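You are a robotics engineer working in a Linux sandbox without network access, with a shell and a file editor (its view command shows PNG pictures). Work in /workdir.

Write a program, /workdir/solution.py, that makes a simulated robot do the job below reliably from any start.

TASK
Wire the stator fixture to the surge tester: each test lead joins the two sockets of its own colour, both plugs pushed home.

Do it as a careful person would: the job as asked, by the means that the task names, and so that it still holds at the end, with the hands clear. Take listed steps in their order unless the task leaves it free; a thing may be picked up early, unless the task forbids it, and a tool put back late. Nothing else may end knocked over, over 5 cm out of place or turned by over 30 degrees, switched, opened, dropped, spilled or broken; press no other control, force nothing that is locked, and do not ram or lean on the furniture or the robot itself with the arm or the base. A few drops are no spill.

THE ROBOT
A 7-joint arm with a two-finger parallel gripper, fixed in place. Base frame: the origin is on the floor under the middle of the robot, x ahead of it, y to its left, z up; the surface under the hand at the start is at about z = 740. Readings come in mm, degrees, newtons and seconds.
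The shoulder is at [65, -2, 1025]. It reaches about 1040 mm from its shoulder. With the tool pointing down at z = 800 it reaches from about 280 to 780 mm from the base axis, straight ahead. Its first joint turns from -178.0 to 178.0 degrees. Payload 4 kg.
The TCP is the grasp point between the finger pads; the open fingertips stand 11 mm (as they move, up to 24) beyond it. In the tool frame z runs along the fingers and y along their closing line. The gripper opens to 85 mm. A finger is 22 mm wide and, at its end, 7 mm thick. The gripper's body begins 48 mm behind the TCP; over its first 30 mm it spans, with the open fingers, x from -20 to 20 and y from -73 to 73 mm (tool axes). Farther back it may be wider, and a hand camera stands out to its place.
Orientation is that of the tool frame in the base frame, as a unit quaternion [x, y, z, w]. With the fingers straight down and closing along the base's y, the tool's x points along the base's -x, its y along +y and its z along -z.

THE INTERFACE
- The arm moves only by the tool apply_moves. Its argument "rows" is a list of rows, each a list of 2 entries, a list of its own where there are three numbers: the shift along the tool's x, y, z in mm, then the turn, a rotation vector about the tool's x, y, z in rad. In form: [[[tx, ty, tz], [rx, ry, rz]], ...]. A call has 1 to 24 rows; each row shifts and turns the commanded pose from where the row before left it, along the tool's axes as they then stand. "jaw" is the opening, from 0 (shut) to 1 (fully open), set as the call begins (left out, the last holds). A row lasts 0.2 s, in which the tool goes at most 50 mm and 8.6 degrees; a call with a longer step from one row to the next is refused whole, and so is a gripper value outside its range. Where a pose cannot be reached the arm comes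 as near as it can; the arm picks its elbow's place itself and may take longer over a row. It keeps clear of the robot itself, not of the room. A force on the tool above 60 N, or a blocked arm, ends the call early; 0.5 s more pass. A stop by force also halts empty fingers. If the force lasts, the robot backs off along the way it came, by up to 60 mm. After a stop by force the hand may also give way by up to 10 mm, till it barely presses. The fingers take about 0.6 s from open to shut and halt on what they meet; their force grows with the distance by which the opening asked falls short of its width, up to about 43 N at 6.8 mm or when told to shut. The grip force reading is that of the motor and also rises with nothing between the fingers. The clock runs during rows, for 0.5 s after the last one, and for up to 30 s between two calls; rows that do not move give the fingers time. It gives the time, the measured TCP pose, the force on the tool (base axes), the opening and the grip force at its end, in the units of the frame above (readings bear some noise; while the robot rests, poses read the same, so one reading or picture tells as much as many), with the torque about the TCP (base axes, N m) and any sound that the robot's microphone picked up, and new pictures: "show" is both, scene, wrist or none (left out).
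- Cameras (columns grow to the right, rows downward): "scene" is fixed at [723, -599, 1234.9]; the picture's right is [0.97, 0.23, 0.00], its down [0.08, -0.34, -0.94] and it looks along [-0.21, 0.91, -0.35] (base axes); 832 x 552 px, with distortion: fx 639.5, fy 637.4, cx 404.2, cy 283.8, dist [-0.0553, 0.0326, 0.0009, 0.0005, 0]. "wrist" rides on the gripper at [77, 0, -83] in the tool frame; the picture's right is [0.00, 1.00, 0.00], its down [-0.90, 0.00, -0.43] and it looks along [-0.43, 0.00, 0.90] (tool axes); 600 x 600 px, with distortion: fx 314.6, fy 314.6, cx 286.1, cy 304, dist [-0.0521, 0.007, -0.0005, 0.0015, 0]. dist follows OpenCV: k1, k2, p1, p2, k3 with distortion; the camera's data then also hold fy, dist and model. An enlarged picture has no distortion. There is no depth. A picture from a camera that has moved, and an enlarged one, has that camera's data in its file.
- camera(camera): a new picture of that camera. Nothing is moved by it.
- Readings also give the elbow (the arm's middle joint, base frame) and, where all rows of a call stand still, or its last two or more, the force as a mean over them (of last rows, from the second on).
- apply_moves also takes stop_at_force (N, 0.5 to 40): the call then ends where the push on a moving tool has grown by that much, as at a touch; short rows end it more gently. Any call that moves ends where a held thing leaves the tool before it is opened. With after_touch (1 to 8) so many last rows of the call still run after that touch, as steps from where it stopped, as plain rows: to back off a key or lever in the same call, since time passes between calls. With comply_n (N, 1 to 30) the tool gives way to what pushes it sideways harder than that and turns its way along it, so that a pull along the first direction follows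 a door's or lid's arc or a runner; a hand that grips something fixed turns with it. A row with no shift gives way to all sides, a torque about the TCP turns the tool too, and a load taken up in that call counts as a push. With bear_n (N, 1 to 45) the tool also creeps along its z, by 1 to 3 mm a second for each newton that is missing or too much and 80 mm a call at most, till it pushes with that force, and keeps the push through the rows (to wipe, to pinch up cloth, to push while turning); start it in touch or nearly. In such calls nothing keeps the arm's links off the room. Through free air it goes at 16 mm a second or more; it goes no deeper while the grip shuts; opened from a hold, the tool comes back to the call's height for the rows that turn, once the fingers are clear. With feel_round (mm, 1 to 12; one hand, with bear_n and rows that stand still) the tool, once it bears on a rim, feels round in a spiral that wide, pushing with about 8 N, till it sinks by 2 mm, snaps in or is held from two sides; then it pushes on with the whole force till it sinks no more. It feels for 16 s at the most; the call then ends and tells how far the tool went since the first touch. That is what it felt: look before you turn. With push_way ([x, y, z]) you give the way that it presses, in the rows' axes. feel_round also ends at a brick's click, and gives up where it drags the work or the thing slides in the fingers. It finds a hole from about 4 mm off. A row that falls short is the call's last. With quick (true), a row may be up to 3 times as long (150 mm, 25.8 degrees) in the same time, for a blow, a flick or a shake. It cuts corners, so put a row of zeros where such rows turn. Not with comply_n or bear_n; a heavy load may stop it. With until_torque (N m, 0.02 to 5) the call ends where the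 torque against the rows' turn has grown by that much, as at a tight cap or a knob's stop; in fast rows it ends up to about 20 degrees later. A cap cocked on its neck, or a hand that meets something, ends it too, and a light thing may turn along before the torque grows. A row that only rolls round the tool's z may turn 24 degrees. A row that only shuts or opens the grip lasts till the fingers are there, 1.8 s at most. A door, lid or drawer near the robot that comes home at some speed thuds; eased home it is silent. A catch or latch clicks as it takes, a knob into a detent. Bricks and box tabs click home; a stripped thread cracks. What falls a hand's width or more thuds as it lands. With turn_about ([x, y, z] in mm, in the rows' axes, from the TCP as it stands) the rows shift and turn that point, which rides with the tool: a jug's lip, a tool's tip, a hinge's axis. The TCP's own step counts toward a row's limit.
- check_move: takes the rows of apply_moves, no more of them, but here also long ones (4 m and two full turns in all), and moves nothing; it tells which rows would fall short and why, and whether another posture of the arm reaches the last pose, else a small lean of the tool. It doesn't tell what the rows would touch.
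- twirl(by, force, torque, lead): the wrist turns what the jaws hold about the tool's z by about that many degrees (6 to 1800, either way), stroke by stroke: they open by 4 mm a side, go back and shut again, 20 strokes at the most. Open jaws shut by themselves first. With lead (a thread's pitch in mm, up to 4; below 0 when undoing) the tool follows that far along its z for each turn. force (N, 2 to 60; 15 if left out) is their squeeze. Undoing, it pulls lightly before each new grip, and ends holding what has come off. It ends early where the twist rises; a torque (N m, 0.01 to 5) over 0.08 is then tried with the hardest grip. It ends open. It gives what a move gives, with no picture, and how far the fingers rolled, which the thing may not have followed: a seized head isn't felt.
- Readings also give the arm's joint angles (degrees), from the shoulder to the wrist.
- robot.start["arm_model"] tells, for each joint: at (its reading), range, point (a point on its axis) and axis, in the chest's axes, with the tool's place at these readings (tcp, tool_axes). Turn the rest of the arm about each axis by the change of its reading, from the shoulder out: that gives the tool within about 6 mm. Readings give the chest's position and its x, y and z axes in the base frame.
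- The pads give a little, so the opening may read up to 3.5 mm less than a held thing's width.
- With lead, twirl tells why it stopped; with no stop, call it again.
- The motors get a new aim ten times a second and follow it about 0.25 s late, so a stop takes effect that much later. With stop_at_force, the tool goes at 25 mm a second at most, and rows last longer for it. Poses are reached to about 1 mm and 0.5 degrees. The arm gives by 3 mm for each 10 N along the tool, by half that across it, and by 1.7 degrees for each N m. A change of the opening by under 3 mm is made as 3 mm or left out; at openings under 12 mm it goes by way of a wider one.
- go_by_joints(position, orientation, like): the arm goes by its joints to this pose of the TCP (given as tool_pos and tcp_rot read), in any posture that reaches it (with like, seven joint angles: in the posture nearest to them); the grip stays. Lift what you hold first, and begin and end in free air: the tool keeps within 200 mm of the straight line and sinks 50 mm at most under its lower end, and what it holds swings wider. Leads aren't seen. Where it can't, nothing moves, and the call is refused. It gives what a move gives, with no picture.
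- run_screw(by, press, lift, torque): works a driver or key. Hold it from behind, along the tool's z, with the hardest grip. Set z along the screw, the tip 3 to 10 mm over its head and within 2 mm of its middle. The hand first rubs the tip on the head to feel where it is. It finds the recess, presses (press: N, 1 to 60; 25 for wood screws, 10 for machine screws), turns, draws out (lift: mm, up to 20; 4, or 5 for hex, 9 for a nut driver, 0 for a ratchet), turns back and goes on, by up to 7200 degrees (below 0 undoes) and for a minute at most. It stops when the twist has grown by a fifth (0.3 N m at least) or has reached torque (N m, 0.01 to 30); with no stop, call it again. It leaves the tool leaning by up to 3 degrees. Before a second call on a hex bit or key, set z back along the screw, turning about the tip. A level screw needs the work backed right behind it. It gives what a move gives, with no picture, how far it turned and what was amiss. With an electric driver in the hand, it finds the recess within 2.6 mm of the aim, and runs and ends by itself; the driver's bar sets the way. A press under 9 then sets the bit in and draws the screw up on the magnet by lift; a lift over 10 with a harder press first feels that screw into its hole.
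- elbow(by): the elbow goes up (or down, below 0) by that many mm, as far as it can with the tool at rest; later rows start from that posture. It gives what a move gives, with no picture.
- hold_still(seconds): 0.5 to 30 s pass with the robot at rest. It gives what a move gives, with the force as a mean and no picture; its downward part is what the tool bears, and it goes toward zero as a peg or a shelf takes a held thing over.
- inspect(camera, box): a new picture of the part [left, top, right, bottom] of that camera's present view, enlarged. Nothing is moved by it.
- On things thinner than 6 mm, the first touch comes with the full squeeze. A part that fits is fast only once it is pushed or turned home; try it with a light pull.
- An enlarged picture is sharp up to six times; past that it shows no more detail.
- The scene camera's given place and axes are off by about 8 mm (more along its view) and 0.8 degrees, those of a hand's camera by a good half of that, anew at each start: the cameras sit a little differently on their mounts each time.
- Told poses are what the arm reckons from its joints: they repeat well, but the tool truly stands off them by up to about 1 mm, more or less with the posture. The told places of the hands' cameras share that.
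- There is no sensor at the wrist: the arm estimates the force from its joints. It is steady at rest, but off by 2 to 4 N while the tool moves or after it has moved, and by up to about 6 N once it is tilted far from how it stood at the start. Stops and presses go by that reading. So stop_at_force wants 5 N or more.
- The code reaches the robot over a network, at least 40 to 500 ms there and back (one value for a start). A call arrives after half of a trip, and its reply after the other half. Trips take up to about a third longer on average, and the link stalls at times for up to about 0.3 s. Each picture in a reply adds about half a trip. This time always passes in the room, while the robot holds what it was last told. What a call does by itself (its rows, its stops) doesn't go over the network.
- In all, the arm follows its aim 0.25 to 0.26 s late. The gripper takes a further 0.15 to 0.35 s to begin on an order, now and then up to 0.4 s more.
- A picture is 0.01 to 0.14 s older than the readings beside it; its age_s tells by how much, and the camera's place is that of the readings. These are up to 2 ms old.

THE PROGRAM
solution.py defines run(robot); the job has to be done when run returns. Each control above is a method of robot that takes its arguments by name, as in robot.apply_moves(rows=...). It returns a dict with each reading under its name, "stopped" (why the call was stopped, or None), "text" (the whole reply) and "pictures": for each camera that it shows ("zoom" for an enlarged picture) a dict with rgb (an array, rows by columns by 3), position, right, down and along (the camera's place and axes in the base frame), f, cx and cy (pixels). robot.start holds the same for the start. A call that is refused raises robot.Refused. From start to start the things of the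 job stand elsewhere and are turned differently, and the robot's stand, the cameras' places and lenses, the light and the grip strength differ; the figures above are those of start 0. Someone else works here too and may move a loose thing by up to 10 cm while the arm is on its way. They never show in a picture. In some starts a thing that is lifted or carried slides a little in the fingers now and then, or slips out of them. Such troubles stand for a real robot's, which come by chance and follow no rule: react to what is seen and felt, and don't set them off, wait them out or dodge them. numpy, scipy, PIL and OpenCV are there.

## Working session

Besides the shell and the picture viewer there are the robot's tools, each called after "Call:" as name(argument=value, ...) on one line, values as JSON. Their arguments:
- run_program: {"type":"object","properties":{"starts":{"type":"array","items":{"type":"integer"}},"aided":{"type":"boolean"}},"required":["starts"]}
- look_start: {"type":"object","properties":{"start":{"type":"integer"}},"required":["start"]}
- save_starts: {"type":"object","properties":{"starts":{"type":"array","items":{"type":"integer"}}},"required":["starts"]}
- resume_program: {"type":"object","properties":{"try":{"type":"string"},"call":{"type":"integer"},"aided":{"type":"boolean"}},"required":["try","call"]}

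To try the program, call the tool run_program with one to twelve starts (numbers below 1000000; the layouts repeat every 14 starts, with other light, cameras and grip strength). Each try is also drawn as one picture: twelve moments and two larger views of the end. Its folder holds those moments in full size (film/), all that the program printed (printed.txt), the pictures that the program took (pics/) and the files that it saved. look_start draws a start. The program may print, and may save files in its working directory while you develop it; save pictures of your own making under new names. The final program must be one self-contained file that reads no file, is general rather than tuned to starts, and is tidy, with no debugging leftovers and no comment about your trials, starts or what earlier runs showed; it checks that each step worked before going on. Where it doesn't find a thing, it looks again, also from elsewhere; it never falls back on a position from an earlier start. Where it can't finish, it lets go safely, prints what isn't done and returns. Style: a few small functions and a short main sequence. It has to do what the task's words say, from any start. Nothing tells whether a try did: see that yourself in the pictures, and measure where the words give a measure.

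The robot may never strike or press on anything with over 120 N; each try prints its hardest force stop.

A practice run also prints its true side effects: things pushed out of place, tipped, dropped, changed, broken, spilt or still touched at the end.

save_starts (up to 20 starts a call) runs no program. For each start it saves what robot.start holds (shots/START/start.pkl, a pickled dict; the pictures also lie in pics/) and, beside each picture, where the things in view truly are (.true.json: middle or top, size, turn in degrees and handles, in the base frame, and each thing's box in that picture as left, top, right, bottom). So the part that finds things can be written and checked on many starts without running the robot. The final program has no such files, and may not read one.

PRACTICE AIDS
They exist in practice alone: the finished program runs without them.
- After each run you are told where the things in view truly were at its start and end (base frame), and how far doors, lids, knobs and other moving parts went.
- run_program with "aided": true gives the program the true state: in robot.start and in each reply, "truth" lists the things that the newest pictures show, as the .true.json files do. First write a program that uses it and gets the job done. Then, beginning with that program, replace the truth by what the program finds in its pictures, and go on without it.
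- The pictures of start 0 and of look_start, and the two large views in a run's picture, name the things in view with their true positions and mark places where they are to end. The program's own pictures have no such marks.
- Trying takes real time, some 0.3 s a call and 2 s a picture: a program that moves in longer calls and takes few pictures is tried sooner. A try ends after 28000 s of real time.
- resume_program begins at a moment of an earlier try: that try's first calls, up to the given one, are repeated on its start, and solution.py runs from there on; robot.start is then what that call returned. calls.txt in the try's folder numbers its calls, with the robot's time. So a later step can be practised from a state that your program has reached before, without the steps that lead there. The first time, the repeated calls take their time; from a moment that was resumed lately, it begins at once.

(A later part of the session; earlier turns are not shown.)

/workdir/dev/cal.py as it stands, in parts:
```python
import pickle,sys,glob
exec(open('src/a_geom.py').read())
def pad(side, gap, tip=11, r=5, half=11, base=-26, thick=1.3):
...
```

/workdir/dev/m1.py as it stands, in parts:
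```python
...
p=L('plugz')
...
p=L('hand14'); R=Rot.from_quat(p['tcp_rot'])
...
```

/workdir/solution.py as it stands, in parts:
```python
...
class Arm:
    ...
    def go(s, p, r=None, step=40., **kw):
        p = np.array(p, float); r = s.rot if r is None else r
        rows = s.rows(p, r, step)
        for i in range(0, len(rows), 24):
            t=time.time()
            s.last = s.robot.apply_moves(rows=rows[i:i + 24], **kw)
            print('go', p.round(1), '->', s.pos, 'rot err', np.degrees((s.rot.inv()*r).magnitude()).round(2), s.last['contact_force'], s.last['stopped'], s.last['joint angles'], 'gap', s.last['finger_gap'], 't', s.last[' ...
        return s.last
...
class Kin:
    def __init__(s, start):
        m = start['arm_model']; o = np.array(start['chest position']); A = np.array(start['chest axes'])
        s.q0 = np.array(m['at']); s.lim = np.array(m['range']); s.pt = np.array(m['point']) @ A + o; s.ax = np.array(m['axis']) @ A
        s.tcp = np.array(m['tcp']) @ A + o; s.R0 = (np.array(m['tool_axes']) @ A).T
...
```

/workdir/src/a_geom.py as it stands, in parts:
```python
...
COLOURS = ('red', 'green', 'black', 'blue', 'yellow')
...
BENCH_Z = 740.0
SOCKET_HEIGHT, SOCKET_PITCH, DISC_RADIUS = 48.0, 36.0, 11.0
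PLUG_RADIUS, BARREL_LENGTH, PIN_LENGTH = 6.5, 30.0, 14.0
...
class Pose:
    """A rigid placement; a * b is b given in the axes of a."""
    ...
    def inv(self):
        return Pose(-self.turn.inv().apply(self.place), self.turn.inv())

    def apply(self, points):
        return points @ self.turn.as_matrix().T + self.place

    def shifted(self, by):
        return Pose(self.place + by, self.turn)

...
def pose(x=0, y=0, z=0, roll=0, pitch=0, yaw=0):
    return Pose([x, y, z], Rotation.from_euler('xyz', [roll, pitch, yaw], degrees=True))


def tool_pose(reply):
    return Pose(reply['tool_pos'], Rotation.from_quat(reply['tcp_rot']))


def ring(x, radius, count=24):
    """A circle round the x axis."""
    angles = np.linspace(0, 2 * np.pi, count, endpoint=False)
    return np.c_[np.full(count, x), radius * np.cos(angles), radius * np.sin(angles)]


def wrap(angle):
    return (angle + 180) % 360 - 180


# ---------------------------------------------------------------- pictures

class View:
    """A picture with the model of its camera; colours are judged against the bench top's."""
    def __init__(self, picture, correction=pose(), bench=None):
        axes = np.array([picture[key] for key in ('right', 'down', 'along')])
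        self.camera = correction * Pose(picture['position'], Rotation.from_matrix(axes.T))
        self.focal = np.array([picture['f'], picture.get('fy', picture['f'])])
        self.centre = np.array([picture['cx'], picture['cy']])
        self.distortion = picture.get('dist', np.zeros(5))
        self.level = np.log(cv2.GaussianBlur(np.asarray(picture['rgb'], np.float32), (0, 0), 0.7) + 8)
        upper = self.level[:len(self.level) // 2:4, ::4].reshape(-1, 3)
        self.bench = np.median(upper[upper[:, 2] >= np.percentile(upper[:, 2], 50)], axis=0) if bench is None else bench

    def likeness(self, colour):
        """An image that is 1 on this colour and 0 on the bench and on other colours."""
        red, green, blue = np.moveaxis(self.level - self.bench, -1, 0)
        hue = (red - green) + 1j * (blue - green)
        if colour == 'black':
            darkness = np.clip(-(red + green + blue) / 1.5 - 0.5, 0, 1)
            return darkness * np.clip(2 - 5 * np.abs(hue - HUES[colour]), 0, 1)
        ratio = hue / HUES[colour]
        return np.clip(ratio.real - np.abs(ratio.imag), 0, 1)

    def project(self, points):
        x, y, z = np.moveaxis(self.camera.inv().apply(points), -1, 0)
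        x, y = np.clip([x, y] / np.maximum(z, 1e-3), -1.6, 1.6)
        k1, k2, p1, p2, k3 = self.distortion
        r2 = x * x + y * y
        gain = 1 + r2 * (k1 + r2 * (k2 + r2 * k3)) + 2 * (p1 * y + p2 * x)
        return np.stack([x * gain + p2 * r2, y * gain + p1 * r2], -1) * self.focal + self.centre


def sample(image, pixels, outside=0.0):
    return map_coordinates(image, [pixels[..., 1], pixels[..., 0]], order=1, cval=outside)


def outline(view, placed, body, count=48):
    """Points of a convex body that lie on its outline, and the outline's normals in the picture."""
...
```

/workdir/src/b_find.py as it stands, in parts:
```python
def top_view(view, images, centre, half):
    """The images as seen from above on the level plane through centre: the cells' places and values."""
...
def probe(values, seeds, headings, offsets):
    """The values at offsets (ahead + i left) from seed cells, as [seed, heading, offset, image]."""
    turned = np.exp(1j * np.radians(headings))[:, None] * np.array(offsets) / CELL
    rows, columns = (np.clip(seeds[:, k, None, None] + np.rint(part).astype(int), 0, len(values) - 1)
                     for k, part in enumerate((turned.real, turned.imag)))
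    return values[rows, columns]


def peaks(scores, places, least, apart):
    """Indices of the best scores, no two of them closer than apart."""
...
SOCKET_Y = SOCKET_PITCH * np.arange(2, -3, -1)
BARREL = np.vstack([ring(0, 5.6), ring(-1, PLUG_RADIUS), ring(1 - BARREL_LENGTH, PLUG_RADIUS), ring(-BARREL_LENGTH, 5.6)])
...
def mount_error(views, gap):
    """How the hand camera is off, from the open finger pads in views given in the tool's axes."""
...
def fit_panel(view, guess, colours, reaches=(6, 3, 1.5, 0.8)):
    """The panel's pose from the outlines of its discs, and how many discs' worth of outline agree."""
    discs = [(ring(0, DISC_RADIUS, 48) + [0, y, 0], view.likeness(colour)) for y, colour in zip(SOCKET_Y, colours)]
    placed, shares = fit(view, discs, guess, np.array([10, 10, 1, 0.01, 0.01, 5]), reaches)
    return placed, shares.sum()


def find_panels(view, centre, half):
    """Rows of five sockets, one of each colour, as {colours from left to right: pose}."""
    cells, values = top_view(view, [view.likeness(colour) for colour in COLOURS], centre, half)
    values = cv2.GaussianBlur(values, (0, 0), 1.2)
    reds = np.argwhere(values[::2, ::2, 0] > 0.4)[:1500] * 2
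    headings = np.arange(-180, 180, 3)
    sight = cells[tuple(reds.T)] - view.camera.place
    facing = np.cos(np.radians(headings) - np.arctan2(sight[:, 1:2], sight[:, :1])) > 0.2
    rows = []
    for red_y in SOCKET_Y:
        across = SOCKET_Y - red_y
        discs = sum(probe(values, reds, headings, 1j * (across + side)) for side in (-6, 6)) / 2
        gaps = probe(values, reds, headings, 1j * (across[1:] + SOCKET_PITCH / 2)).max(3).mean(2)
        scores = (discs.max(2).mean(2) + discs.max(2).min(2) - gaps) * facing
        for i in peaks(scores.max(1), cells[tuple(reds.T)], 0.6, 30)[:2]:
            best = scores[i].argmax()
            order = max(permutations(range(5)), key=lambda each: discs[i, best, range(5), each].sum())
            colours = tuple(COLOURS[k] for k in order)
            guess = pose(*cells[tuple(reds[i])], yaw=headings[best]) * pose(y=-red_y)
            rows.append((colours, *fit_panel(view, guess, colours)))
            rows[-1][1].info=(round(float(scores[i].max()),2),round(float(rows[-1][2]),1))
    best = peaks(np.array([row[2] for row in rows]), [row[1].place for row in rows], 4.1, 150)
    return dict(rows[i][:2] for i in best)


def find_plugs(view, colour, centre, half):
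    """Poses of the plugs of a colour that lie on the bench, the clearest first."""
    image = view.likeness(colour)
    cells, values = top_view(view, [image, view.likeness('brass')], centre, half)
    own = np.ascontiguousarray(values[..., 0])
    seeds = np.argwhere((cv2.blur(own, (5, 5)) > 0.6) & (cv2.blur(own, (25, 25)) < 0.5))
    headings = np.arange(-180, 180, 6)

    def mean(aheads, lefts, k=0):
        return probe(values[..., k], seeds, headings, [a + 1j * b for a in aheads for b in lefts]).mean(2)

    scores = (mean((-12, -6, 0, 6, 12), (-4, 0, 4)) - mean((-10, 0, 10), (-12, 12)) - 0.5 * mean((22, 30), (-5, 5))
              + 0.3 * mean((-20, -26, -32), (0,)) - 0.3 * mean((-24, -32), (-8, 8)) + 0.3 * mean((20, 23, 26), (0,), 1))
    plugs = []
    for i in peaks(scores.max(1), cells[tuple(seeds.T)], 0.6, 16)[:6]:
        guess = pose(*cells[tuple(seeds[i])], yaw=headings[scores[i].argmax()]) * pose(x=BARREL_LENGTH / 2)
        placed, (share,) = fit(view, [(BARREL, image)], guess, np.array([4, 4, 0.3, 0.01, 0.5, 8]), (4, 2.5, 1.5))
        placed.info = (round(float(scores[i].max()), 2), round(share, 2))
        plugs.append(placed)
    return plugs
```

```bash
cd /workdir && cat > /tmp/ed.py <<'E'
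s=open('src/a_geom.py').read()
s=s.replace('''        self.level = np.log(''','''        self.finger_row = np.inf
        self.level = np.log(''')
s=s.replace('''        if colour == 'black':
''','''        if colour == 'bench':
            return np.clip(2 - 10 * np.abs(hue), 0, 1) * np.clip(4 + (red + green + blue) * 2, 0, 1)
        if colour == 'black':
''')
open('src/a_geom.py','w').write(s)
s=open('src/b_find.py').read()
s=s.replace('''            rows[-1][1].info=(round(float(scores[i].max()),2),round(float(rows[-1][2]),1))
''','')
s=s.replace('''

PAD = ''','''
BOOT = np.vstack([ring(-BARREL_LENGTH, 3.7), ring(-BARREL_LENGTH - 10, 3.7)])
PIN = np.vstack([ring(0, 2), ring(PIN_LENGTH, 2)])
DISC = ring(0, DISC_RADIUS, 48)
PAD = ''').replace("5.6)])\n\nBOOT","5.6)])\nBOOT").replace("(ring(0, DISC_RADIUS, 48) + [0, y, 0]","(DISC + [0, y, 0]")
s=s[:s.index('def find_plugs')]+'''def plug_parts(view, colour):
    image = view.likeness(colour)
    return [(BARREL, image), (BOOT, image), (PIN, view.likeness('brass'))]


def find_plugs(view, colour, centre, half):
    """Poses of the plugs of a colour that lie on the bench, the clearest first."""
    parts = plug_parts(view, colour)
    cells, values = top_view(view, [parts[0][1], parts[2][1], view.likeness('bench')], centre, half)
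    own, brass, bench = np.ascontiguousarray(np.moveaxis(values, -1, 0))
    seeds = np.argwhere((cv2.blur(own, (5, 5)) > 0.6) & (cv2.blur(bench, (25, 25)) > 0.35))
    headings = np.arange(-180, 180, 6)

    def mean(image, aheads, lefts):
        return probe(image, seeds, headings, [a + 1j * b for a in aheads for b in lefts]).mean(2)

    scores = (mean(own, (-12, -6, 0, 6, 12), (-4, 0, 4)) - mean(own, (-10, 0, 10), (-12, 12))
              + 0.3 * mean(own, (-20, -26, -32), (0,)) - 0.3 * mean(own, (-24, -32), (-8, 8))
              + 0.3 * mean(brass, (20, 23, 26), (0,)) - 0.6 * mean(own, (22, 34), (-5, 5)))
    plugs, marks = [], []
    for i in peaks(scores.max(1), cells[tuple(seeds.T)], 0.8, 12)[:6]:
        guess = pose(*cells[tuple(seeds[i])], yaw=headings[scores[i].argmax()]) * pose(x=BARREL_LENGTH / 2)
        placed, shares = fit(view, parts[:2], guess, np.array([4, 4, 0.3, 0.01, 0.5, 8]), (4, 2, 1))
        plugs.append(placed)
        marks.append(scores[i].max() + shares[0])
        placed.info = (round(float(scores[i].max()), 2), round(float(shares[0]), 2))
    middles = [plug.apply(np.array([-22.0, 0, 0])) for plug in plugs]
    return [plugs[i] for i in peaks(np.array(marks), middles, 1.6, 14)]
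'''
open('src/b_find.py','w').write(s)
E
python /tmp/ed.py
cat > src/c_arm.py <<'E'


# ---------------------------------------------------------------- the arm

GRIP = pose(-25, 0, 20.7, pitch=155)    # the tool on a plug: leaning forward, with the camera behind
SWINGS = np.radians(np.r_[-80:0:10, 10:90:10])
MAST = np.array([-60.0, 170.0])


class Setback(Exception):
    """A step did not work out; the plug is to be tried afresh."""


def rows_between(start, goal, step):
    change = start.inv() * goal
    turn = change.turn.as_rotvec()
    count = int(max(1, np.ceil(np.linalg.norm(change.place) / step), np.ceil(np.linalg.norm(turn) / 0.14)))
    return [[Rotation.from_rotvec(-turn * i / count).apply(change.place / count).tolist(), (turn / count).tolist()]
            for i in range(count)]


def between(start, goal, part):
    change = start.inv() * goal
    return start * Pose(change.place * part, Rotation.from_rotvec(change.turn.as_rotvec() * part))


class Arm:
    """The robot's controls, its latest readings and a model of its joints."""

    def __init__(self, robot):
        self.robot, self.reply, self.mount = robot, robot.start, pose()
        model = robot.start['arm_model']
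        points = np.array(model['point'] + [model['tcp']]) + robot.start['chest position']
        self.shoulder = np.r_[points[0, :2], points[1, 2]]
        self.links = np.linalg.norm(np.diff(points[1::2], axis=0), axis=1)
        self.limits = np.array(model['range'])

    @property
    def tool(self):
        return tool_pose(self.reply)

    @property
    def force(self):
        return np.array(self.reply['contact_force'])

    def move(self, *goals, step=45, gap=None, **options):
        """Goes straight from goal to goal; tells whether it got through without a stop."""
        rows = sum((rows_between(a, b, step) for a, b in zip((self.tool,) + goals, goals)), [])
        if gap is not None:
            options['jaw'] = gap / 85
        for first in range(0, len(rows), 24):
            self.reply = self.robot.apply_moves(rows=rows[first:first + 24], **options)
            if self.reply['stopped']:
                return False
        return True

    def reach(self, *goals, **options):
        if not self.move(*goals, **options) or np.linalg.norm(self.tool.place - goals[-1].place) > 8:
            raise Setback('the arm was held up')

    def settle(self, goal):
        for _ in range(3):
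            miss = goal.inv() * self.tool
            if np.linalg.norm(miss.place) < 0.4 and miss.turn.magnitude() < 0.008:
                break
            self.reach(goal)

    def set_gap(self, gap):
        self.reply = self.robot.apply_moves(rows=[[[0, 0, 0], [0, 0, 0]]], jaw=gap / 85)
        return self.reply['finger_gap']

    def view(self, picture, tool, bench=None):
        view = View(picture, tool * self.mount * tool.inv(), bench)
        view.finger_row = view.project(tool.apply(np.array([11.0, 0, 22])))[1]
        return view

    def look(self):
        self.reply = self.robot.camera(camera='wrist')
        self.latest = self.view(self.reply['pictures']['wrist'], self.tool)
        self.lens = self.tool.inv() * self.latest.camera
        return self.latest

    def look_closely(self, point, half):
        """An enlarged view of what lies round a point, half mm to each side."""
        x, y, z = (self.tool * self.lens).inv().apply(point)
        half = min(299, half / z * self.latest.focal[0])
        middle = np.clip(np.array([x, y]) / z * self.latest.focal + self.latest.centre, half, 599 - half)
        self.reply = self.robot.inspect(camera='wrist', box=np.r_[middle - half, middle + half].astype(int).tolist())
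        return self.view(self.reply['pictures']['zoom'], self.tool, self.latest.bench)

    def postures(self, tool):
        """Joint angles, elbow places and room to the limits at a pose, by wrist flip and elbow swing."""
        upper, fore, hand = self.links
        line = tool.apply(np.array([0, 0, -hand])) - self.shoulder
        span = np.linalg.norm(line)
        along = min(upper, (upper ** 2 - fore ** 2 + span ** 2) / (2 * span))
        left = np.cross([0, 0, 1], line) / np.linalg.norm(line[:2])
        out = np.outer(np.cos(SWINGS), np.cross(line / span, left)) + np.outer(np.sin(SWINGS), left)
        elbows = along * line / span + np.sqrt(upper ** 2 - along ** 2) * out
        turn, angles = Rotation.identity(), []
        for link in (elbows, line - elbows):
            x, y, z = turn.inv().apply(link).T
            angles += [np.arctan2(y, x), np.arctan2(np.hypot(x, y), z)]
            turn = turn * Rotation.from_euler('ZY', np.transpose(angles[-2:]))
        wrist = (turn.inv() * tool.turn * pose(yaw=180).turn).as_euler('ZYZ')
        joints = np.degrees(np.c_[np.transpose(angles), wrist]) * [1, 1, -1, 1, -1, 1, -1]
        joints = np.stack([joints, wrap(joints * [1, 1, 1, 1, 1, -1, 1] + [0, 0, 0, 0, 180, 0, 180])])
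        room = np.minimum(joints - self.limits[:, 0], self.limits[:, 1] - joints).min(2)
        off_mast = np.linalg.norm((self.shoulder + elbows)[:, :2] - MAST, axis=1)
        room = np.minimum(room, np.minimum((off_mast - 130) / 3, joints[..., 3] - 15))
        return joints, self.shoulder + elbows, room

    def posture(self):
        """The present wrist flip and elbow swing."""
        elbows = self.postures(self.tool)[1]
        return int(self.reply['joint angles'][5] < 0), np.linalg.norm(elbows - self.reply['elbow'], axis=1).argmin()

    def plan(self, *goals):
        """The posture that suits a path best, as (merit, room to the limits, flip, swing)."""
        path = [between(a, b, part) for a, b in zip(goals, goals[1:]) for part in (0.2, 0.4, 0.6, 0.8, 1)]
        joints, _, room = map(np.array, zip(*(self.postures(tool) for tool in [goals[0]] + path)))
        unbroken = np.abs(np.diff(joints, axis=0)).max((0, 3), initial=0) < 120
        room = np.where(unbroken, room.min(0), -90)
        flip, swing = self.posture()
        kept = (np.arange(2)[:, None] == flip) & (SWINGS * SWINGS[swing] > 0)
        merit = np.minimum(room, 22) + 11 * kept - 2 * np.abs(SWINGS - SWINGS[swing])
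        best = np.unravel_index(merit.argmax(), merit.shape)
        return merit[best], room[best], *best

    def stance(self, bearing, radius, z):
        """A tool pose that looks outward from the shoulder."""
        return pose(*self.shoulder[:2], z, yaw=bearing) * pose(x=radius) * GRIP

    def travel(self, *goals):
        """Takes the empty hand, from up high, to the first goal in a posture that suits them all."""
        _, room, flip, swing = self.plan(*goals)
        if room < 0:
            raise Setback('out of reach')
        now = self.posture()
        if now[0] != flip or SWINGS[now[1]] * SWINGS[swing] < 0 or not self.can_follow(goals[0]):
            self.change_posture(goals[0], flip, swing)
        self.reach(goals[0])
        if abs(self.posture()[1] - swing) > 1:
            self.reply = self.robot.elbow(by=float(self.postures(self.tool)[1][swing, 2] - self.reply['elbow'][2]))

    def can_follow(self, *goals):
        rows = [[(a.inv() * b).place.tolist(), (a.inv() * b).turn.as_rotvec().tolist()]
                for a, b in zip((self.tool,) + goals, goals)]
        return not self.robot.check_move(rows=rows).get('would fall short')

    def change_posture(self, goal, flip, swing):
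        """Turns the wrist or the elbow over, high above the bench and near to the goal."""
        self.move(self.tool.shifted([0, 0, max(0, 1010 - self.tool.place[2])]))
        x, y, _ = goal.place - self.shoulder
        places = [self.stance(np.degrees(np.arctan2(y, x)) - aside, radius, 1000).place
                  for aside in (0, 15) for radius in (450, 520)]
        options = [Pose(place, pose(yaw=yaw).turn * goal.turn) for place in places for yaw in (0, -25, 25)]
        for tool in sorted(options, key=lambda tool: -min(20, self.postures(tool)[2][flip, swing]))[:5]:
            try:
                self.reply = self.robot.go_by_joints(position=tool.place.tolist(), orientation=tool.turn.as_quat().tolist(),
                                                     like=self.postures(tool)[0][flip, swing].tolist())
            except self.robot.Refused:
                continue
            if not self.reply['stopped']:
                return
        raise Setback('no way to the posture wanted')
E
cat > src/d_job.py <<'E'


# ---------------------------------------------------------------- the job

UP = np.array([0, 0, 1.0])
PLUG_Z = BENCH_Z + PLUG_RADIUS
HOVER = 190 * UP
OPEN_GAP = 22
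# Corners of the hand's bulk in the tool's axes: linkages, body, camera and the box opposite it.
HAND = np.array([(x, side * y, z) for side in (-1, 1) for x, y, z in [
    (-11, 20, 24), (11, 20, 24), (-20, 45, -25), (20, 45, -25), (-20, 68, -65), (20, 68, -65), (0, 50, -110),
    (96, 25, -80), (96, 25, -110), (76, 45, -136), (-57, 17, -76), (-57, 17, -116)]], float)


class Bench:
    """What is known of the panels, the loose plugs and the sockets that are done."""

    def __init__(self, panels):
        self.panels = panels
        self.loose = {colour: [] for colour in COLOURS}
        self.done = set()

    def socket(self, panel, colour):
        return self.panels[panel] * pose(y=SOCKET_Y[panel.index(colour)])

    def open_panels(self, colour):
        return [panel for panel in self.panels if (panel, colour) not in self.done]

    def front(self):
        """Axes between the two panels."""
        return between(*self.panels.values(), 0.5)

    def room(self, points):
        """How far the points keep from the two boxes."""
        boxes = [np.abs(placed.inv().apply(points) - [110, 0, 27]) - [110, 108, 75] for placed in self.panels.values()]
        return min(box.max(-1).min() for box in boxes)

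    def note_plugs(self, view, colour, centre, half=280):
        """Brings the list of a colour's loose plugs up to date from a view."""
        seated = [view.project((self.socket(*key) * pose(x=-15)).place) for key in self.done if key[1] == colour]
        found = [plug for plug in find_plugs(view, colour, np.r_[centre[:2], PLUG_Z], half)
                 if self.room((plug * pose(x=-15)).place) > 0
                 and all(np.linalg.norm(view.project((plug * pose(x=-15)).place) - pixel) > 15 for pixel in seated)]
        unseen = [plug for plug in self.loose[colour] if not view.shows((plug * pose(x=-15)).place)
                  and all(np.linalg.norm(plug.place - other.place) > 20 for other in found)]
        self.loose[colour] = found + unseen
        return found


def survey(arm):
    """Calibrates the hand camera and finds both panels."""
    shots, panels = [(arm.reply['pictures']['wrist'], arm.tool)], {}
    for bearing in (25, -15, 50, -45, 5, 75, -75, 105, -105):
        stances = [arm.stance(bearing, 450, 1020) for _ in range(1)]
        options = [Pose(stances[0].place, pose(yaw=yaw).turn * stances[0].turn) for yaw in (0, -20, 20)]
        try:
            arm.travel(max(options, key=lambda tool: arm.plan(tool)[0]))
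        except Setback:
            continue
        arm.look()
        shots.append((arm.reply['pictures']['wrist'], arm.tool))
        mount = mount_error([View(picture, tool.inv()) for picture, tool in shots], arm.reply['finger_gap'])
        if mount is None:
            continue
        arm.mount = mount
        for picture, tool in shots:
            view = View(picture, tool * mount * tool.inv())
            panels.update(find_panels(view, np.r_[tool.place[:2], BENCH_Z + SOCKET_HEIGHT], 500))
        if len(panels) == 2:
            return Bench(panels)
    return None


def look_over(arm, bench, place):
    """Hovers over a place on the bench and notes the plugs and panels in view."""
    x, y, _ = place - arm.shoulder
    tool = arm.stance(np.degrees(np.arctan2(y, x)), np.clip(np.hypot(x, y) - 20, 450, 700), PLUG_Z).shifted(HOVER)
    options = [Pose(tool.place, pose(yaw=yaw).turn * tool.turn) for yaw in (0, -20, 20, -40, 40)]
    arm.travel(max(options, key=lambda option: arm.plan(option)[0]))
    view = arm.look()
    for panel, placed in find_panels(view, np.r_[place[:2], BENCH_Z + SOCKET_HEIGHT], 350).items():
        if panel in bench.panels:
            bench.panels[panel] = placed
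    return {colour: bench.note_plugs(view, colour, place) for colour in COLOURS if bench.open_panels(colour)}


def search_places(bench):
    return [(bench.front() * pose(x, y)).place for x, y in
            [(-140, 280), (-140, 0), (-140, -280), (-140, -500), (-300, -200), (-300, 200), (-140, 500)]]


def locate(arm, bench, colour):
    """The loose plugs of a colour, freshly seen."""
    for place in [plug.place for plug in bench.loose[colour]] + search_places(bench):
        found = look_over(arm, bench, place)[colour]
        if found:
            return found
    raise Setback('no loose plug in sight')


def route(plug, socket):
    """The tool's poses from above a plug to its socket."""
    grip = plug * GRIP
    return [grip.shifted(HOVER), grip, grip.shifted(70 * UP), socket * pose(-40, 0, 65) * GRIP, socket * GRIP]


def choose(arm, bench, colour, plugs):
    """The plug to take next and the panel that it goes to."""
    options = []
    for plug in plugs[:len(bench.open_panels(colour))]:
        for panel in bench.open_panels(colour):
            socket = bench.socket(panel, colour)
            merit, room, _, _ = arm.plan(*route(plug, socket))
            if room > 3 and bench.room((plug * GRIP).apply(HAND)) > 6:
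                options.append((merit - 0.1 * np.linalg.norm(plug.place - socket.place), plug, panel))
    if not options:
        raise Setback('no plug lies so that it can be taken')
    return max(options, key=lambda option: option[0])[1:]


def pick(arm, bench, colour, plug, panel):
    """Grips a plug by its barrel; gives its pose in the tool's axes."""
    arm.travel(*route(plug, bench.socket(panel, colour)))
    arm.reach((plug * GRIP).shifted(55 * UP), gap=OPEN_GAP)
    middle = (plug * pose(x=-15)).place
    found = find_plugs(arm.look_closely(middle, 50), colour, middle, 60)
    if not found:
        bench.loose[colour].remove(plug)
        raise Setback('the plug is not where it was seen')
    plug = found[0]
    arm.reach((plug * GRIP).shifted(10 * UP), step=25)
    arm.settle((plug * GRIP).shifted(10 * UP))
    arm.move(plug * GRIP, step=4, stop_at_force=10)
    held = arm.tool.inv() * plug
    if abs(arm.set_gap(0) - 2 * PLUG_RADIUS) > 1.5:
        raise Setback('the fingers did not close on the barrel alone')
    return held


def check_hold(arm):
    if abs(arm.reply['finger_gap'] - 2 * PLUG_RADIUS) > 1.5:
        raise Setback('the plug slipped out')


def carry(arm, bench, colour, panel):
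    """Lifts the plug and brings it before its socket, which is measured anew."""
    arm.reach(arm.tool.shifted(70 * UP), bench.socket(panel, colour) * pose(-40, 0, 65) * GRIP, step=25)
    check_hold(arm)
    view = arm.look()
    placed, agreement = fit_panel(view, bench.panels[panel], panel)
    if agreement < 2:
        raise Setback('the panel is not where it was seen')
    bench.panels[panel] = placed


def line_up(arm, bench, colour, panel, held):
    """Sets the pin before the hole; gives the socket's pose and the plug's in the tool's axes."""
    socket = bench.socket(panel, colour)
    arm.reach(socket * pose(x=-40) * held.inv(), step=20)
    check_hold(arm)
    view = arm.look_closely((arm.tool * held * pose(x=-12)).place, 24)
    centred = Pose(held.place * [1, 0, 1], GRIP.inv().turn)
    plug, shares = fit(view, plug_parts(view, colour), arm.tool * centred, np.array([1.5, 0.5, 1, 0.01, 3, 0.7]), (4, 2, 1, 0.5))
    socket, _ = fit(view, [(DISC, view.likeness(colour))], socket, np.array([0.05, 1, 1, 0.01, 0.01, 0.01]), (2, 1, 0.5))
    held = arm.tool.inv() * plug
    goal = socket * pose(x=-PIN_LENGTH - 3) * held.inv()
    arm.reach(goal, step=10)
    arm.settle(goal)
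    return socket, held


def push_home(arm, socket, held):
    """Pushes the plug in along the socket's axis until it snaps."""
    rest = arm.force
    for _ in range(24):
        depth = (socket.inv() * arm.tool * held).place[0]
        goal = between(arm.tool, socket * pose(x=depth) * held.inv(), 0.7).shifted(socket.turn.apply([2, 0, 0]))
        arm.move(goal)
        push = socket.turn.inv().apply(rest - arm.force)
        note('push', (socket.inv() * arm.tool * held), push, arm.reply.get('heard'), arm.reply['finger_gap'])
        if 'snap' in str(arm.reply.get('heard')):
            return
        if push[0] > 28 or depth > 2 or (depth < -10 and push[0] > 14):
            break
    raise Setback('the plug did not go home')


def let_go(arm):
    """Opens the fingers and takes the hand up and away."""
    arm.set_gap(OPEN_GAP)
    back = (arm.tool * GRIP.inv()).turn.apply([-12, 0, 0])
    rise = max(0, PLUG_Z + GRIP.place[2] + HOVER[2] - arm.tool.place[2])
    arm.move(arm.tool.shifted(back + min(rise, 40) * UP), arm.tool.shifted(2 * back + rise * UP), step=30)


def connect(arm, bench, colour):
    """Takes one plug of a colour to a socket of that colour."""
    plug, panel = choose(arm, bench, colour, locate(arm, bench, colour))
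    try:
        held = pick(arm, bench, colour, plug, panel)
        carry(arm, bench, colour, panel)
        socket, held = line_up(arm, bench, colour, panel, held)
        try:
            push_home(arm, socket, held)
        finally:
            push = socket.turn.inv().apply(-arm.force)[0]
            arm.move(arm.tool.shifted(socket.turn.apply([-0.4 * max(0, push), 0, 0])))
        bench.done.add((panel, colour))
        bench.loose[colour].remove(plug)
    finally:
        let_go(arm)


def run(robot):
    arm = Arm(robot)
    bench = survey(arm)
    if bench is None:
        print('Nothing is wired: the two socket panels were not found.')
        return
    for place in search_places(bench)[:3]:
        look_over(arm, bench, place)
    middle = bench.front().place
    for colour in sorted(COLOURS, key=lambda c: min([np.linalg.norm(p.place - middle) for p in bench.loose[c]] + [999])):
        for _ in range(4):
            if bench.open_panels(colour):
                try:
                    connect(arm, bench, colour)
                except Setback as setback:
                    print(f'{colour}: {setback}')
    for colour in COLOURS:
        if bench.open_panels(colour):
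            print(f'Not done: the {colour} lead.')
E
python - <<'E'
s=open('/workdir/src/a_geom.py').read()
s=s.replace('''* self.focal + self.centre
''','''* self.focal + self.centre

    def shows(self, point):
        column, row = self.project(point)
        return 40 < column < self.level.shape[1] - 40 and 40 < row < self.finger_row - 25
''',1)
open('/workdir/src/a_geom.py','w').write(s)
E
cat > dev/hooks.py <<'E'


# ================================================================ development hooks
import pickle as _pk, time as _tm, traceback as _tb
_LOG = open('log.txt', 'w'); _N = [0]; _ARM = [None]; _BENCH = [None]
def _f(x):
    if isinstance(x, Pose):
        e = x.turn.as_euler('xyz', degrees=True)
        return '<%.1f %.1f %.1f|%.1f %.1f %.1f>' % (*x.place, *e) + (str(x.info) if hasattr(x, 'info') else '')
    if isinstance(x, np.ndarray): return str(np.round(x, 2).tolist())
    if isinstance(x, (float, np.floating)): return '%.2f' % x
    if isinstance(x, tuple) and len(x) == 5 and isinstance(x[0], str): return 'T' if x[0] == 'red' else 'F' if x[0] == 'blue' else str(x)
    if isinstance(x, (list, tuple)): return '[' + ' '.join(map(_f, x)) + ']'
    if isinstance(x, dict): return '{' + ' '.join(_f(k) + ':' + _f(v) for k, v in x.items()) + '}'
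    if isinstance(x, (Arm, Bench, View)): return ''
    return str(x)
def note(*a):
    t = _ARM[0].reply.get('time_s', 0) if _ARM[0] else 0
    print('%6.1f c%d' % (t, _Spy.calls), *map(_f, a), file=_LOG, flush=True)
class _Spy:
    calls = 0
    def __init__(s, r): s.r = r; s.start = r.start; s.Refused = r.Refused
    def __getattr__(s, n):
        def call(**k):
            _Spy.calls += 1
            try: out = getattr(s.r, n)(**k)
            except s.Refused as e: note('  REFUSED', n, str(e)[:150]); raise
            if out.get('stopped'): note('  STOP', n, out['stopped'], out.get('contact_force'), out.get('tool_pos'))
            if out.get('heard'): note('  HEARD', out['heard'])
            if n == 'check_move' and out.get('would fall short'): note('  check', str(out['would fall short'])[:160])
            if n in ('go_by_joints', 'elbow'): note('  ' + n, k.get('like') and np.round(k['like']), k.get('by'), out['joint angles'])
            return out
        return call
def _trace(name, owner=None, args=True):
    fn = getattr(owner, name) if owner else globals()[name]
    def w(*a, **k):
        try: out = fn(*a, **k)
        except Setback as e: note(name, 'SETBACK', e, _ARM[0].tool, _ARM[0].reply['joint angles'], _ARM[0].reply['finger_gap']); raise
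        note(name, *(a if args else []), '->', out, 'J', np.round(_ARM[0].reply['joint angles']).astype(int) if name in ('pick', 'line_up', 'travel') else '')
        return out
    setattr(owner, name, w) if owner else globals().__setitem__(name, w)
_view0, _init0, _binit0, _fit0, _run0 = Arm.view, Arm.__init__, Bench.__init__, fit, run
def _init(s, r): _ARM[0] = s; _init0(s, r)
def _binit(s, p): _BENCH[0] = s; _binit0(s, p)
def _view(s, picture, tool, bench=None):
    v = _view0(s, picture, tool, bench); _N[0] += 1; v.n = _N[0]
    import sys as _s; who = _s._getframe(2).f_code.co_name
    v.name = 'p%03d_%s' % (v.n, who); note('PIC', v.name)
    b = _BENCH[0]
    _pk.dump(dict(picture=picture, tool=(tool.place, tool.turn.as_quat()), mount=(s.mount.place, s.mount.turn.as_quat()), bench=bench,
                  truth=s.reply.get('truth'), panels=b and {k: (p.place, p.turn.as_quat()) for k, p in b.panels.items()}, done=b and set(b.done)), open(v.name + '.pkl', 'wb'))
    v.canvas = np.ascontiguousarray(picture['rgb'][..., ::-1]).copy(); cv2.imwrite(v.name + '.jpg', v.canvas)
    return v
def fit(view, parts, guess, spread, reaches=(4, 2, 1, 0.6)):
    placed, shares = _fit0(view, parts, guess, spread, reaches)
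    if hasattr(view, 'canvas') and 'look_over' not in view.name and 'survey' not in view.name:
        note('  fit', guess.inv() * placed, shares)
        for body, _ in parts:
            for u in view.project(placed.apply(outline(view, placed, body, 32)[0])):
                cv2.circle(view.canvas, (int(round(u[0])), int(round(u[1]))), 1, (255, 0, 255), -1)
        cv2.imwrite(view.name + '.jpg', view.canvas)
    return placed, shares
Arm.view, Arm.__init__, Bench.__init__ = _view, _init, _binit
for _n in TRACE: _trace(_n)
_trace('travel', Arm, False)
def run(robot):
    t = _tm.time()
    try: _run0(_Spy(robot))
    except Exception: note(_tb.format_exc()); print(_tb.format_exc()[-600:])
    b = _BENCH[0]
    print('END done', b and len(b.done), 'sim', _ARM[0].reply.get('time_s'), 'real', round(_tm.time() - t))
E
cat > dev/build.sh <<'E'
#!/bin/bash
# build.sh [clean | extra.py]
cd /workdir
cat src/*.py > solution.py
[ "$1" = clean ] && exit
echo "TRACE = [n for n in 'survey look_over choose pick carry line_up push_home locate tow seated inspect_work'.split() if n in globals()]" >> solution.py
cat dev/hooks.py >> solution.py
[ -n "$1" ] && cat $1 >> solution.py
python -m py_compile solution.py
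E
chmod +x dev/build.sh; dev/build.sh; python - <<'E'
import pickle
exec(open('/workdir/dev/load.py').read())
class R: pass
for s in (0,3,4,5):
    r=R(); r.start=pickle.load(open(f'/workdir/shots/{s}/start.pkl','rb')); a=Arm(r); f,w=a.posture()
    print(a.links.round(1),f,w,a.postures(a.tool)[0][f,w].round(),r.start['joint angles'])
    print(a.plan(a.stance(25,450,1020)), a.postures(a.stance(25,450,1020))[2].round())
E
```

```text
[420.8 314.4 309.5] 0 7 [ 44.  17. -26.  80.   8.  84. 110.] [63.0, 16.1, 0.4, 80.2, -0.1, 83.6, 117.4]
(np.float64(32.30186829920227), np.float64(31.796799046547193), np.int64(0), np.int64(5)) [[ 28.  32.  32.  32.  32.  32.  21.   9.   9.  -4. -13. -12.  -4.   8.
   21.  28.]
 [ 28.  32.  32.  32.  32.  32.  21.   9.   9.  -4. -13. -12.  -4.   8.
   21.  28.]]
[420.8 314.4 309.5] 0 8 [  19.   10.   44.   85.   -7.   87. -155.] [13.1, 7.9, 35.9, 86.4, -4.6, 87.2, -157.2]
(np.float64(30.556539047207938), np.float64(28.434636519907485), np.int64(0), np.int64(15)) [[ 28.  32.  32.  32.  32.  32.  21.   9.   9.  -4. -13. -13.  -4.   8.
   21.  28.]
 [ 28.  32.  32.  32.  32.  32.  21.   9.   9.  -4. -13. -13.  -4.   8.
   21.  28.]]
[420.8 314.4 309.5] 0 5 [-34.  22. -74.  86.  21.  87. 141.] [-30.1, 22.1, -67.7, 84.5, 20.5, 86.8, 142.7]
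(np.float64(33.0), np.float64(31.800102290458142), np.int64(0), np.int64(5)) [[ 28.  32.  32.  32.  32.  32.  21.   9.   9.  -4. -13. -12.  -4.   8.
   21.  28.]
 [ 28.  32.  32.  32.  32.  32.  21.   9.   9.  -4. -13. -12.  -4.   8.
   21.  28.]]
[420.8 314.4 309.5] 0 8 [ -28.   26.   19.   68.   -8.   86. -135.] [-25.8, 26.1, 22.5, 69.0, -9.7, 86.6, -133.3]
(np.float64(30.556539047207938), np.float64(28.425331881413157), np.int64(0), np.int64(15)) [[ 28.  32.  32.  32.  32.  32.  21.   9.   9.  -4. -13. -12.  -4.   8.
   21.  28.]
 [ 28.  32.  32.  32.  32.  32.  21.   9.   9.  -4. -13. -12.  -4.   8.
   21.  28.]]
```

Call:
run_program(starts=[7,0], aided=true)

```text
start 7: the program ran to its end; ended at 8 s after 4 calls; force stops 0; side effects: none; picture: runs/012_start7/film.png
truly, at the start (base frame, mm): blue test lead middle [286.0, 517.0, 743.0]; blue test plug middle [329.0, 627.0, 746.0], turned -36.0 degrees; blue test plug middle [377.0, 592.0, 746.0], turned -36.0 degrees; green test lead middle [282.0, 386.0, 743.0]; green test plug middle [339.0, 490.0, 746.0], turned -44.0 degrees; green test plug middle [383.0, 448.0, 746.0], turned -44.0 degrees; red test lead middle [422.0, 218.0, 743.0]; red test plug middle [470.0, 325.0, 746.0], turned -39.0 degrees; red test plug middle [517.0, 288.0, 746.0], turned -39.0 degrees; black test lead middle [521.0, 41.0, 743.0]; black test plug middle [595.0, 133.0, 746.0], turned -53.0 degrees; black test plug middle [631.0, 85.0, 746.0], turned -53.0 degrees; yellow test lead middle [646.0, -12.0, 743.0]; yellow test plug middle [730.0, 71.0, 746.0], turned -60.0 degrees; yellow test plug middle [760.0, 19.0, 746.0], turned -60.0 degrees
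truly, at the end (base frame, mm): blue test lead middle [286.0, 517.0, 743.0]; blue test plug middle [329.0, 627.0, 746.0], turned -36.0 degrees; blue test plug middle [377.0, 592.0, 746.0], turned -36.0 degrees; green test lead middle [282.0, 386.0, 743.0]; green test plug middle [339.0, 490.0, 746.0], turned -44.0 degrees; green test plug middle [383.0, 448.0, 746.0], turned -44.0 degrees; red test lead middle [422.0, 218.0, 743.0]; red test plug middle [470.0, 325.0, 746.0], turned -39.0 degrees; red test plug middle [517.0, 288.0, 746.0], turned -39.0 degrees; black test lead middle [521.0, 41.0, 743.0]; black test plug middle [595.0, 133.0, 746.0], turned -53.0 degrees; black test plug middle [631.0, 85.0, 746.0], turned -53.0 degrees; yellow test lead middle [646.0, -12.0, 743.0]; yellow test plug middle [730.0, 71.0, 746.0], turned -60.0 degrees; yellow test plug middle [760.0, 19.0, 746.0], turned -60.0 degrees; surge tester middle [564.0, 447.0, 815.0], turned -45.0 degrees
vey(arm)
  File "solution.py", line 704, in w
    try: out = fn(*a, **k)
               ~~^^^^^^^^^
  File "solution.py", line 494, in survey
    arm.look()
    ~~~~~~~~^^
  File "solution.py", line 347, in look
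    self.latest = self.view(self.reply['pictures']['wrist'], self.tool)
                                                             ^^^^^^^^^
  File "solution.py", line 308, in tool
    return tool_pose(self.reply)
  File "solution.py", line 52, in tool_pose
    return Pose(reply['tool_pos'], Rotation.from_quat(reply['tcp_rot']))
                ~~~~~^^^^^^^^^^^^
KeyError: 'tool_pos'

END done None sim None real 7

start 0: the program ran to its end; ended at 3 s after 3 calls; force stops 0; side effects: none; picture: runs/012_start0/film.png
truly, at the start (base frame, mm): blue test lead middle [242.0, 443.0, 744.0]; blue test plug middle [260.0, 560.0, 746.0], turned -23.0 degrees; blue test plug middle [315.0, 536.0, 746.0], turned -23.0 degrees; green test lead middle [259.0, 372.0, 744.0]; green test plug middle [354.0, 443.0, 747.0], turned -68.0 degrees; green test plug middle [376.0, 388.0, 746.0], turned -68.0 degrees; red test lead middle [381.0, 233.0, 743.0]; red test plug middle [421.0, 344.0, 746.0], turned -34.0 degrees; red test plug middle [470.0, 310.0, 746.0], turned -34.0 degrees; black test lead middle [530.0, 119.0, 743.0]; black test plug middle [598.0, 215.0, 746.0], turned -50.0 degrees; black test plug middle [637.0, 169.0, 746.0], turned -50.0 degrees; yellow test lead middle [736.0, 99.0, 743.0]; yellow test plug middle [845.0, 145.0, 746.0], turned -82.0 degrees; yellow test plug middle [853.0, 85.0, 746.0], turned -82.0 degrees; surge tester middle [529.0, 482.0, 815.0], turned -45.0 degrees
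truly, at the end (base frame, mm): blue test lead middle [242.0, 443.0, 744.0]; blue test plug middle [260.0, 560.0, 746.0], turned -23.0 degrees; blue test plug middle [315.0, 536.0, 746.0], turned -23.0 degrees; green test lead middle [259.0, 372.0, 744.0]; green test plug middle [354.0, 443.0, 747.0], turned -68.0 degrees; green test plug middle [376.0, 388.0, 746.0], turned -68.0 degrees; red test lead middle [381.0, 233.0, 743.0]; red test plug middle [421.0, 344.0, 746.0], turned -34.0 degrees; red test plug middle [470.0, 310.0, 746.0], turned -34.0 degrees; black test lead middle [530.0, 119.0, 743.0]; black test plug middle [598.0, 215.0, 746.0], turned -50.0 degrees; black test plug middle [637.0, 169.0, 746.0], turned -50.0 degrees; yellow test lead middle [736.0, 99.0, 743.0]; yellow test plug middle [845.0, 145.0, 746.0], turned -82.0 degrees; yellow test plug middle [853.0, 85.0, 746.0], turned -82.0 degrees; surge tester middle [529.0, 482.0, 815.0], turned -45.0 degrees
vey(arm)
  File "solution.py", line 704, in w
    try: out = fn(*a, **k)
               ~~^^^^^^^^^
  File "solution.py", line 494, in survey
    arm.look()
    ~~~~~~~~^^
  File "solution.py", line 347, in look
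    self.latest = self.view(self.reply['pictures']['wrist'], self.tool)
                                                             ^^^^^^^^^
  File "solution.py", line 308, in tool
    return tool_pose(self.reply)
  File "solution.py", line 52, in tool_pose
    return Pose(reply['tool_pos'], Rotation.from_quat(reply['tcp_rot']))
                ~~~~~^^^^^^^^^^^^
KeyError: 'tool_pos'

END done None sim None real 4
```

```bash
cd /workdir && cat > /tmp/ed.py <<'E'
s=open('src/c_arm.py').read()
s=s.replace('''        self.reply = self.robot.camera(camera='wrist')
        self.latest = self.view(self.reply['pictures']['wrist'], self.tool)
''','''        self.latest = self.view(self.robot.camera(camera='wrist')['pictures']['wrist'], self.tool)
''')
s=s.replace('''        self.reply = self.robot.inspect(camera='wrist', box=np.r_[middle - half, middle + half].astype(int).tolist())
        return self.view(self.reply['pictures']['zoom'],''','''        reply = self.robot.inspect(camera='wrist', box=np.r_[middle - half, middle + half].astype(int).tolist())
        return self.view(reply['pictures']['zoom'],''')
open('src/c_arm.py','w').write(s)
s=open('src/a_geom.py').read()
s=s.replace("        self.finger_row = np.inf\n","        self.picture, self.finger_row = picture, np.inf\n")
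open('src/a_geom.py','w').write(s)
s=open('src/d_job.py').read()
s=s.replace('''        arm.look()
        shots.append((arm.reply['pictures']['wrist'], arm.tool))''','''        shots.append((arm.look().picture, arm.tool))''')
open('src/d_job.py','w').write(s)
s=open('dev/hooks.py').read()
s=s.replace("truth=s.reply.get('truth')","truth=_Spy.truth").replace("    calls = 0\n","    calls = 0; truth = None\n").replace("            if out.get('stopped')","            _Spy.truth = out.get('truth') or _Spy.truth\n            if out.get('stopped')")
open('dev/hooks.py','w').write(s)
E
python /tmp/ed.py; dev/build.sh
```

```text
(no output)
```

Call:
run_program(starts=[7,0], aided=true)

```text
start 7: the program ran to its end; ended at 458 s after 371 calls; force stops 0; side effects: none; picture: runs/013_start7/film.png
truly, at the start (base frame, mm): blue test lead middle [286.0, 517.0, 743.0]; blue test plug middle [329.0, 627.0, 746.0], turned -36.0 degrees; blue test plug middle [377.0, 592.0, 746.0], turned -36.0 degrees; green test lead middle [282.0, 386.0, 743.0]; green test plug middle [339.0, 490.0, 746.0], turned -44.0 degrees; green test plug middle [383.0, 448.0, 746.0], turned -44.0 degrees; red test lead middle [422.0, 218.0, 743.0]; red test plug middle [470.0, 325.0, 746.0], turned -39.0 degrees; red test plug middle [517.0, 288.0, 746.0], turned -39.0 degrees; black test lead middle [521.0, 41.0, 743.0]; black test plug middle [595.0, 133.0, 746.0], turned -53.0 degrees; black test plug middle [631.0, 85.0, 746.0], turned -53.0 degrees; yellow test lead middle [646.0, -12.0, 743.0]; yellow test plug middle [730.0, 71.0, 746.0], turned -60.0 degrees; yellow test plug middle [760.0, 19.0, 746.0], turned -60.0 degrees
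truly, at the end (base frame, mm): blue test lead middle [421.0, 277.0, 745.0]; blue test plug middle [458.0, 399.0, 747.0], turned -34.0 degrees; blue test plug middle [540.0, 320.0, 747.0], turned -52.0 degrees; green test lead middle [585.0, 202.0, 774.0]; green test plug middle [695.0, 180.0, 788.0], turned -54.0 degrees; green test plug middle [627.0, 328.0, 788.0], turned -28.0 degrees; red test lead middle [508.0, 248.0, 760.0]; red test plug middle [500.0, 396.0, 788.0], turned -28.0 degrees; red test plug middle [653.0, 238.0, 788.0], turned -54.0 degrees; black test lead middle [582.0, 186.0, 765.0]; black test plug middle [596.0, 346.0, 788.0], turned -28.0 degrees; black test plug middle [716.0, 151.0, 788.0], turned -54.0 degrees; yellow test lead middle [543.0, 234.0, 779.0]; yellow test plug middle [674.0, 209.0, 788.0], turned -54.0 degrees; yellow test plug middle [532.0, 379.0, 788.0], turned -27.0 degrees; surge tester middle [597.0, 425.0, 815.0], turned -28.0 degrees
blue: the arm was held up
blue: the arm was held up
blue: the panel is not where it was seen
blue: the arm was held up
Not done: the blue lead.
END done 8 sim 457.6 real 755

start 0: the program ran to its end; ended at 409 s after 349 calls; force stops 0; side effects: none; picture: runs/013_start0/film.png
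truly, at the start (base frame, mm): blue test lead middle [242.0, 443.0, 744.0]; blue test plug middle [260.0, 560.0, 746.0], turned -23.0 degrees; blue test plug middle [315.0, 536.0, 746.0], turned -23.0 degrees; green test lead middle [259.0, 372.0, 744.0]; green test plug middle [354.0, 443.0, 747.0], turned -68.0 degrees; green test plug middle [376.0, 388.0, 746.0], turned -68.0 degrees; red test lead middle [381.0, 233.0, 743.0]; red test plug middle [421.0, 344.0, 746.0], turned -34.0 degrees; red test plug middle [470.0, 310.0, 746.0], turned -34.0 degrees; black test lead middle [530.0, 119.0, 743.0]; black test plug middle [598.0, 215.0, 746.0], turned -50.0 degrees; black test plug middle [637.0, 169.0, 746.0], turned -50.0 degrees; yellow test lead middle [736.0, 99.0, 743.0]; yellow test plug middle [845.0, 145.0, 746.0], turned -82.0 degrees; yellow test plug middle [853.0, 85.0, 746.0], turned -82.0 degrees; surge tester middle [529.0, 482.0, 815.0], turned -45.0 degrees
truly, at the end (base frame, mm): blue test lead middle [489.0, 302.0, 755.0]; blue test plug middle [385.0, 362.0, 747.0], turned -116.0 degrees; blue test plug middle [427.0, 385.0, 747.0], turned -148.0 degrees; green test lead middle [568.0, 265.0, 768.0]; green test plug middle [705.0, 259.0, 788.0], turned -42.0 degrees; green test plug middle [532.0, 382.0, 788.0], turned -44.0 degrees; red test lead middle [488.0, 335.0, 766.0]; red test plug middle [429.0, 483.0, 788.0], turned -44.0 degrees; red test plug middle [651.0, 307.0, 788.0], turned -42.0 degrees; black test lead middle [568.0, 261.0, 765.0]; black test plug middle [506.0, 407.0, 788.0], turned -44.0 degrees; black test plug middle [732.0, 236.0, 788.0], turned -42.0 degrees; yellow test lead middle [517.0, 312.0, 782.0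]; yellow test plug middle [678.0, 283.0, 788.0], turned -42.0 degrees; yellow test plug middle [455.0, 458.0, 788.0], turned -44.0 degrees; surge tester middle [530.0, 483.0, 815.0], turned -44.0 degrees
blue: the plug is not where it was seen
blue: the plug is not where it was seen
blue: the plug is not where it was seen
blue: the plug is not where it was seen
Not done: the blue lead.
END done 8 sim 409.1 real 694
```

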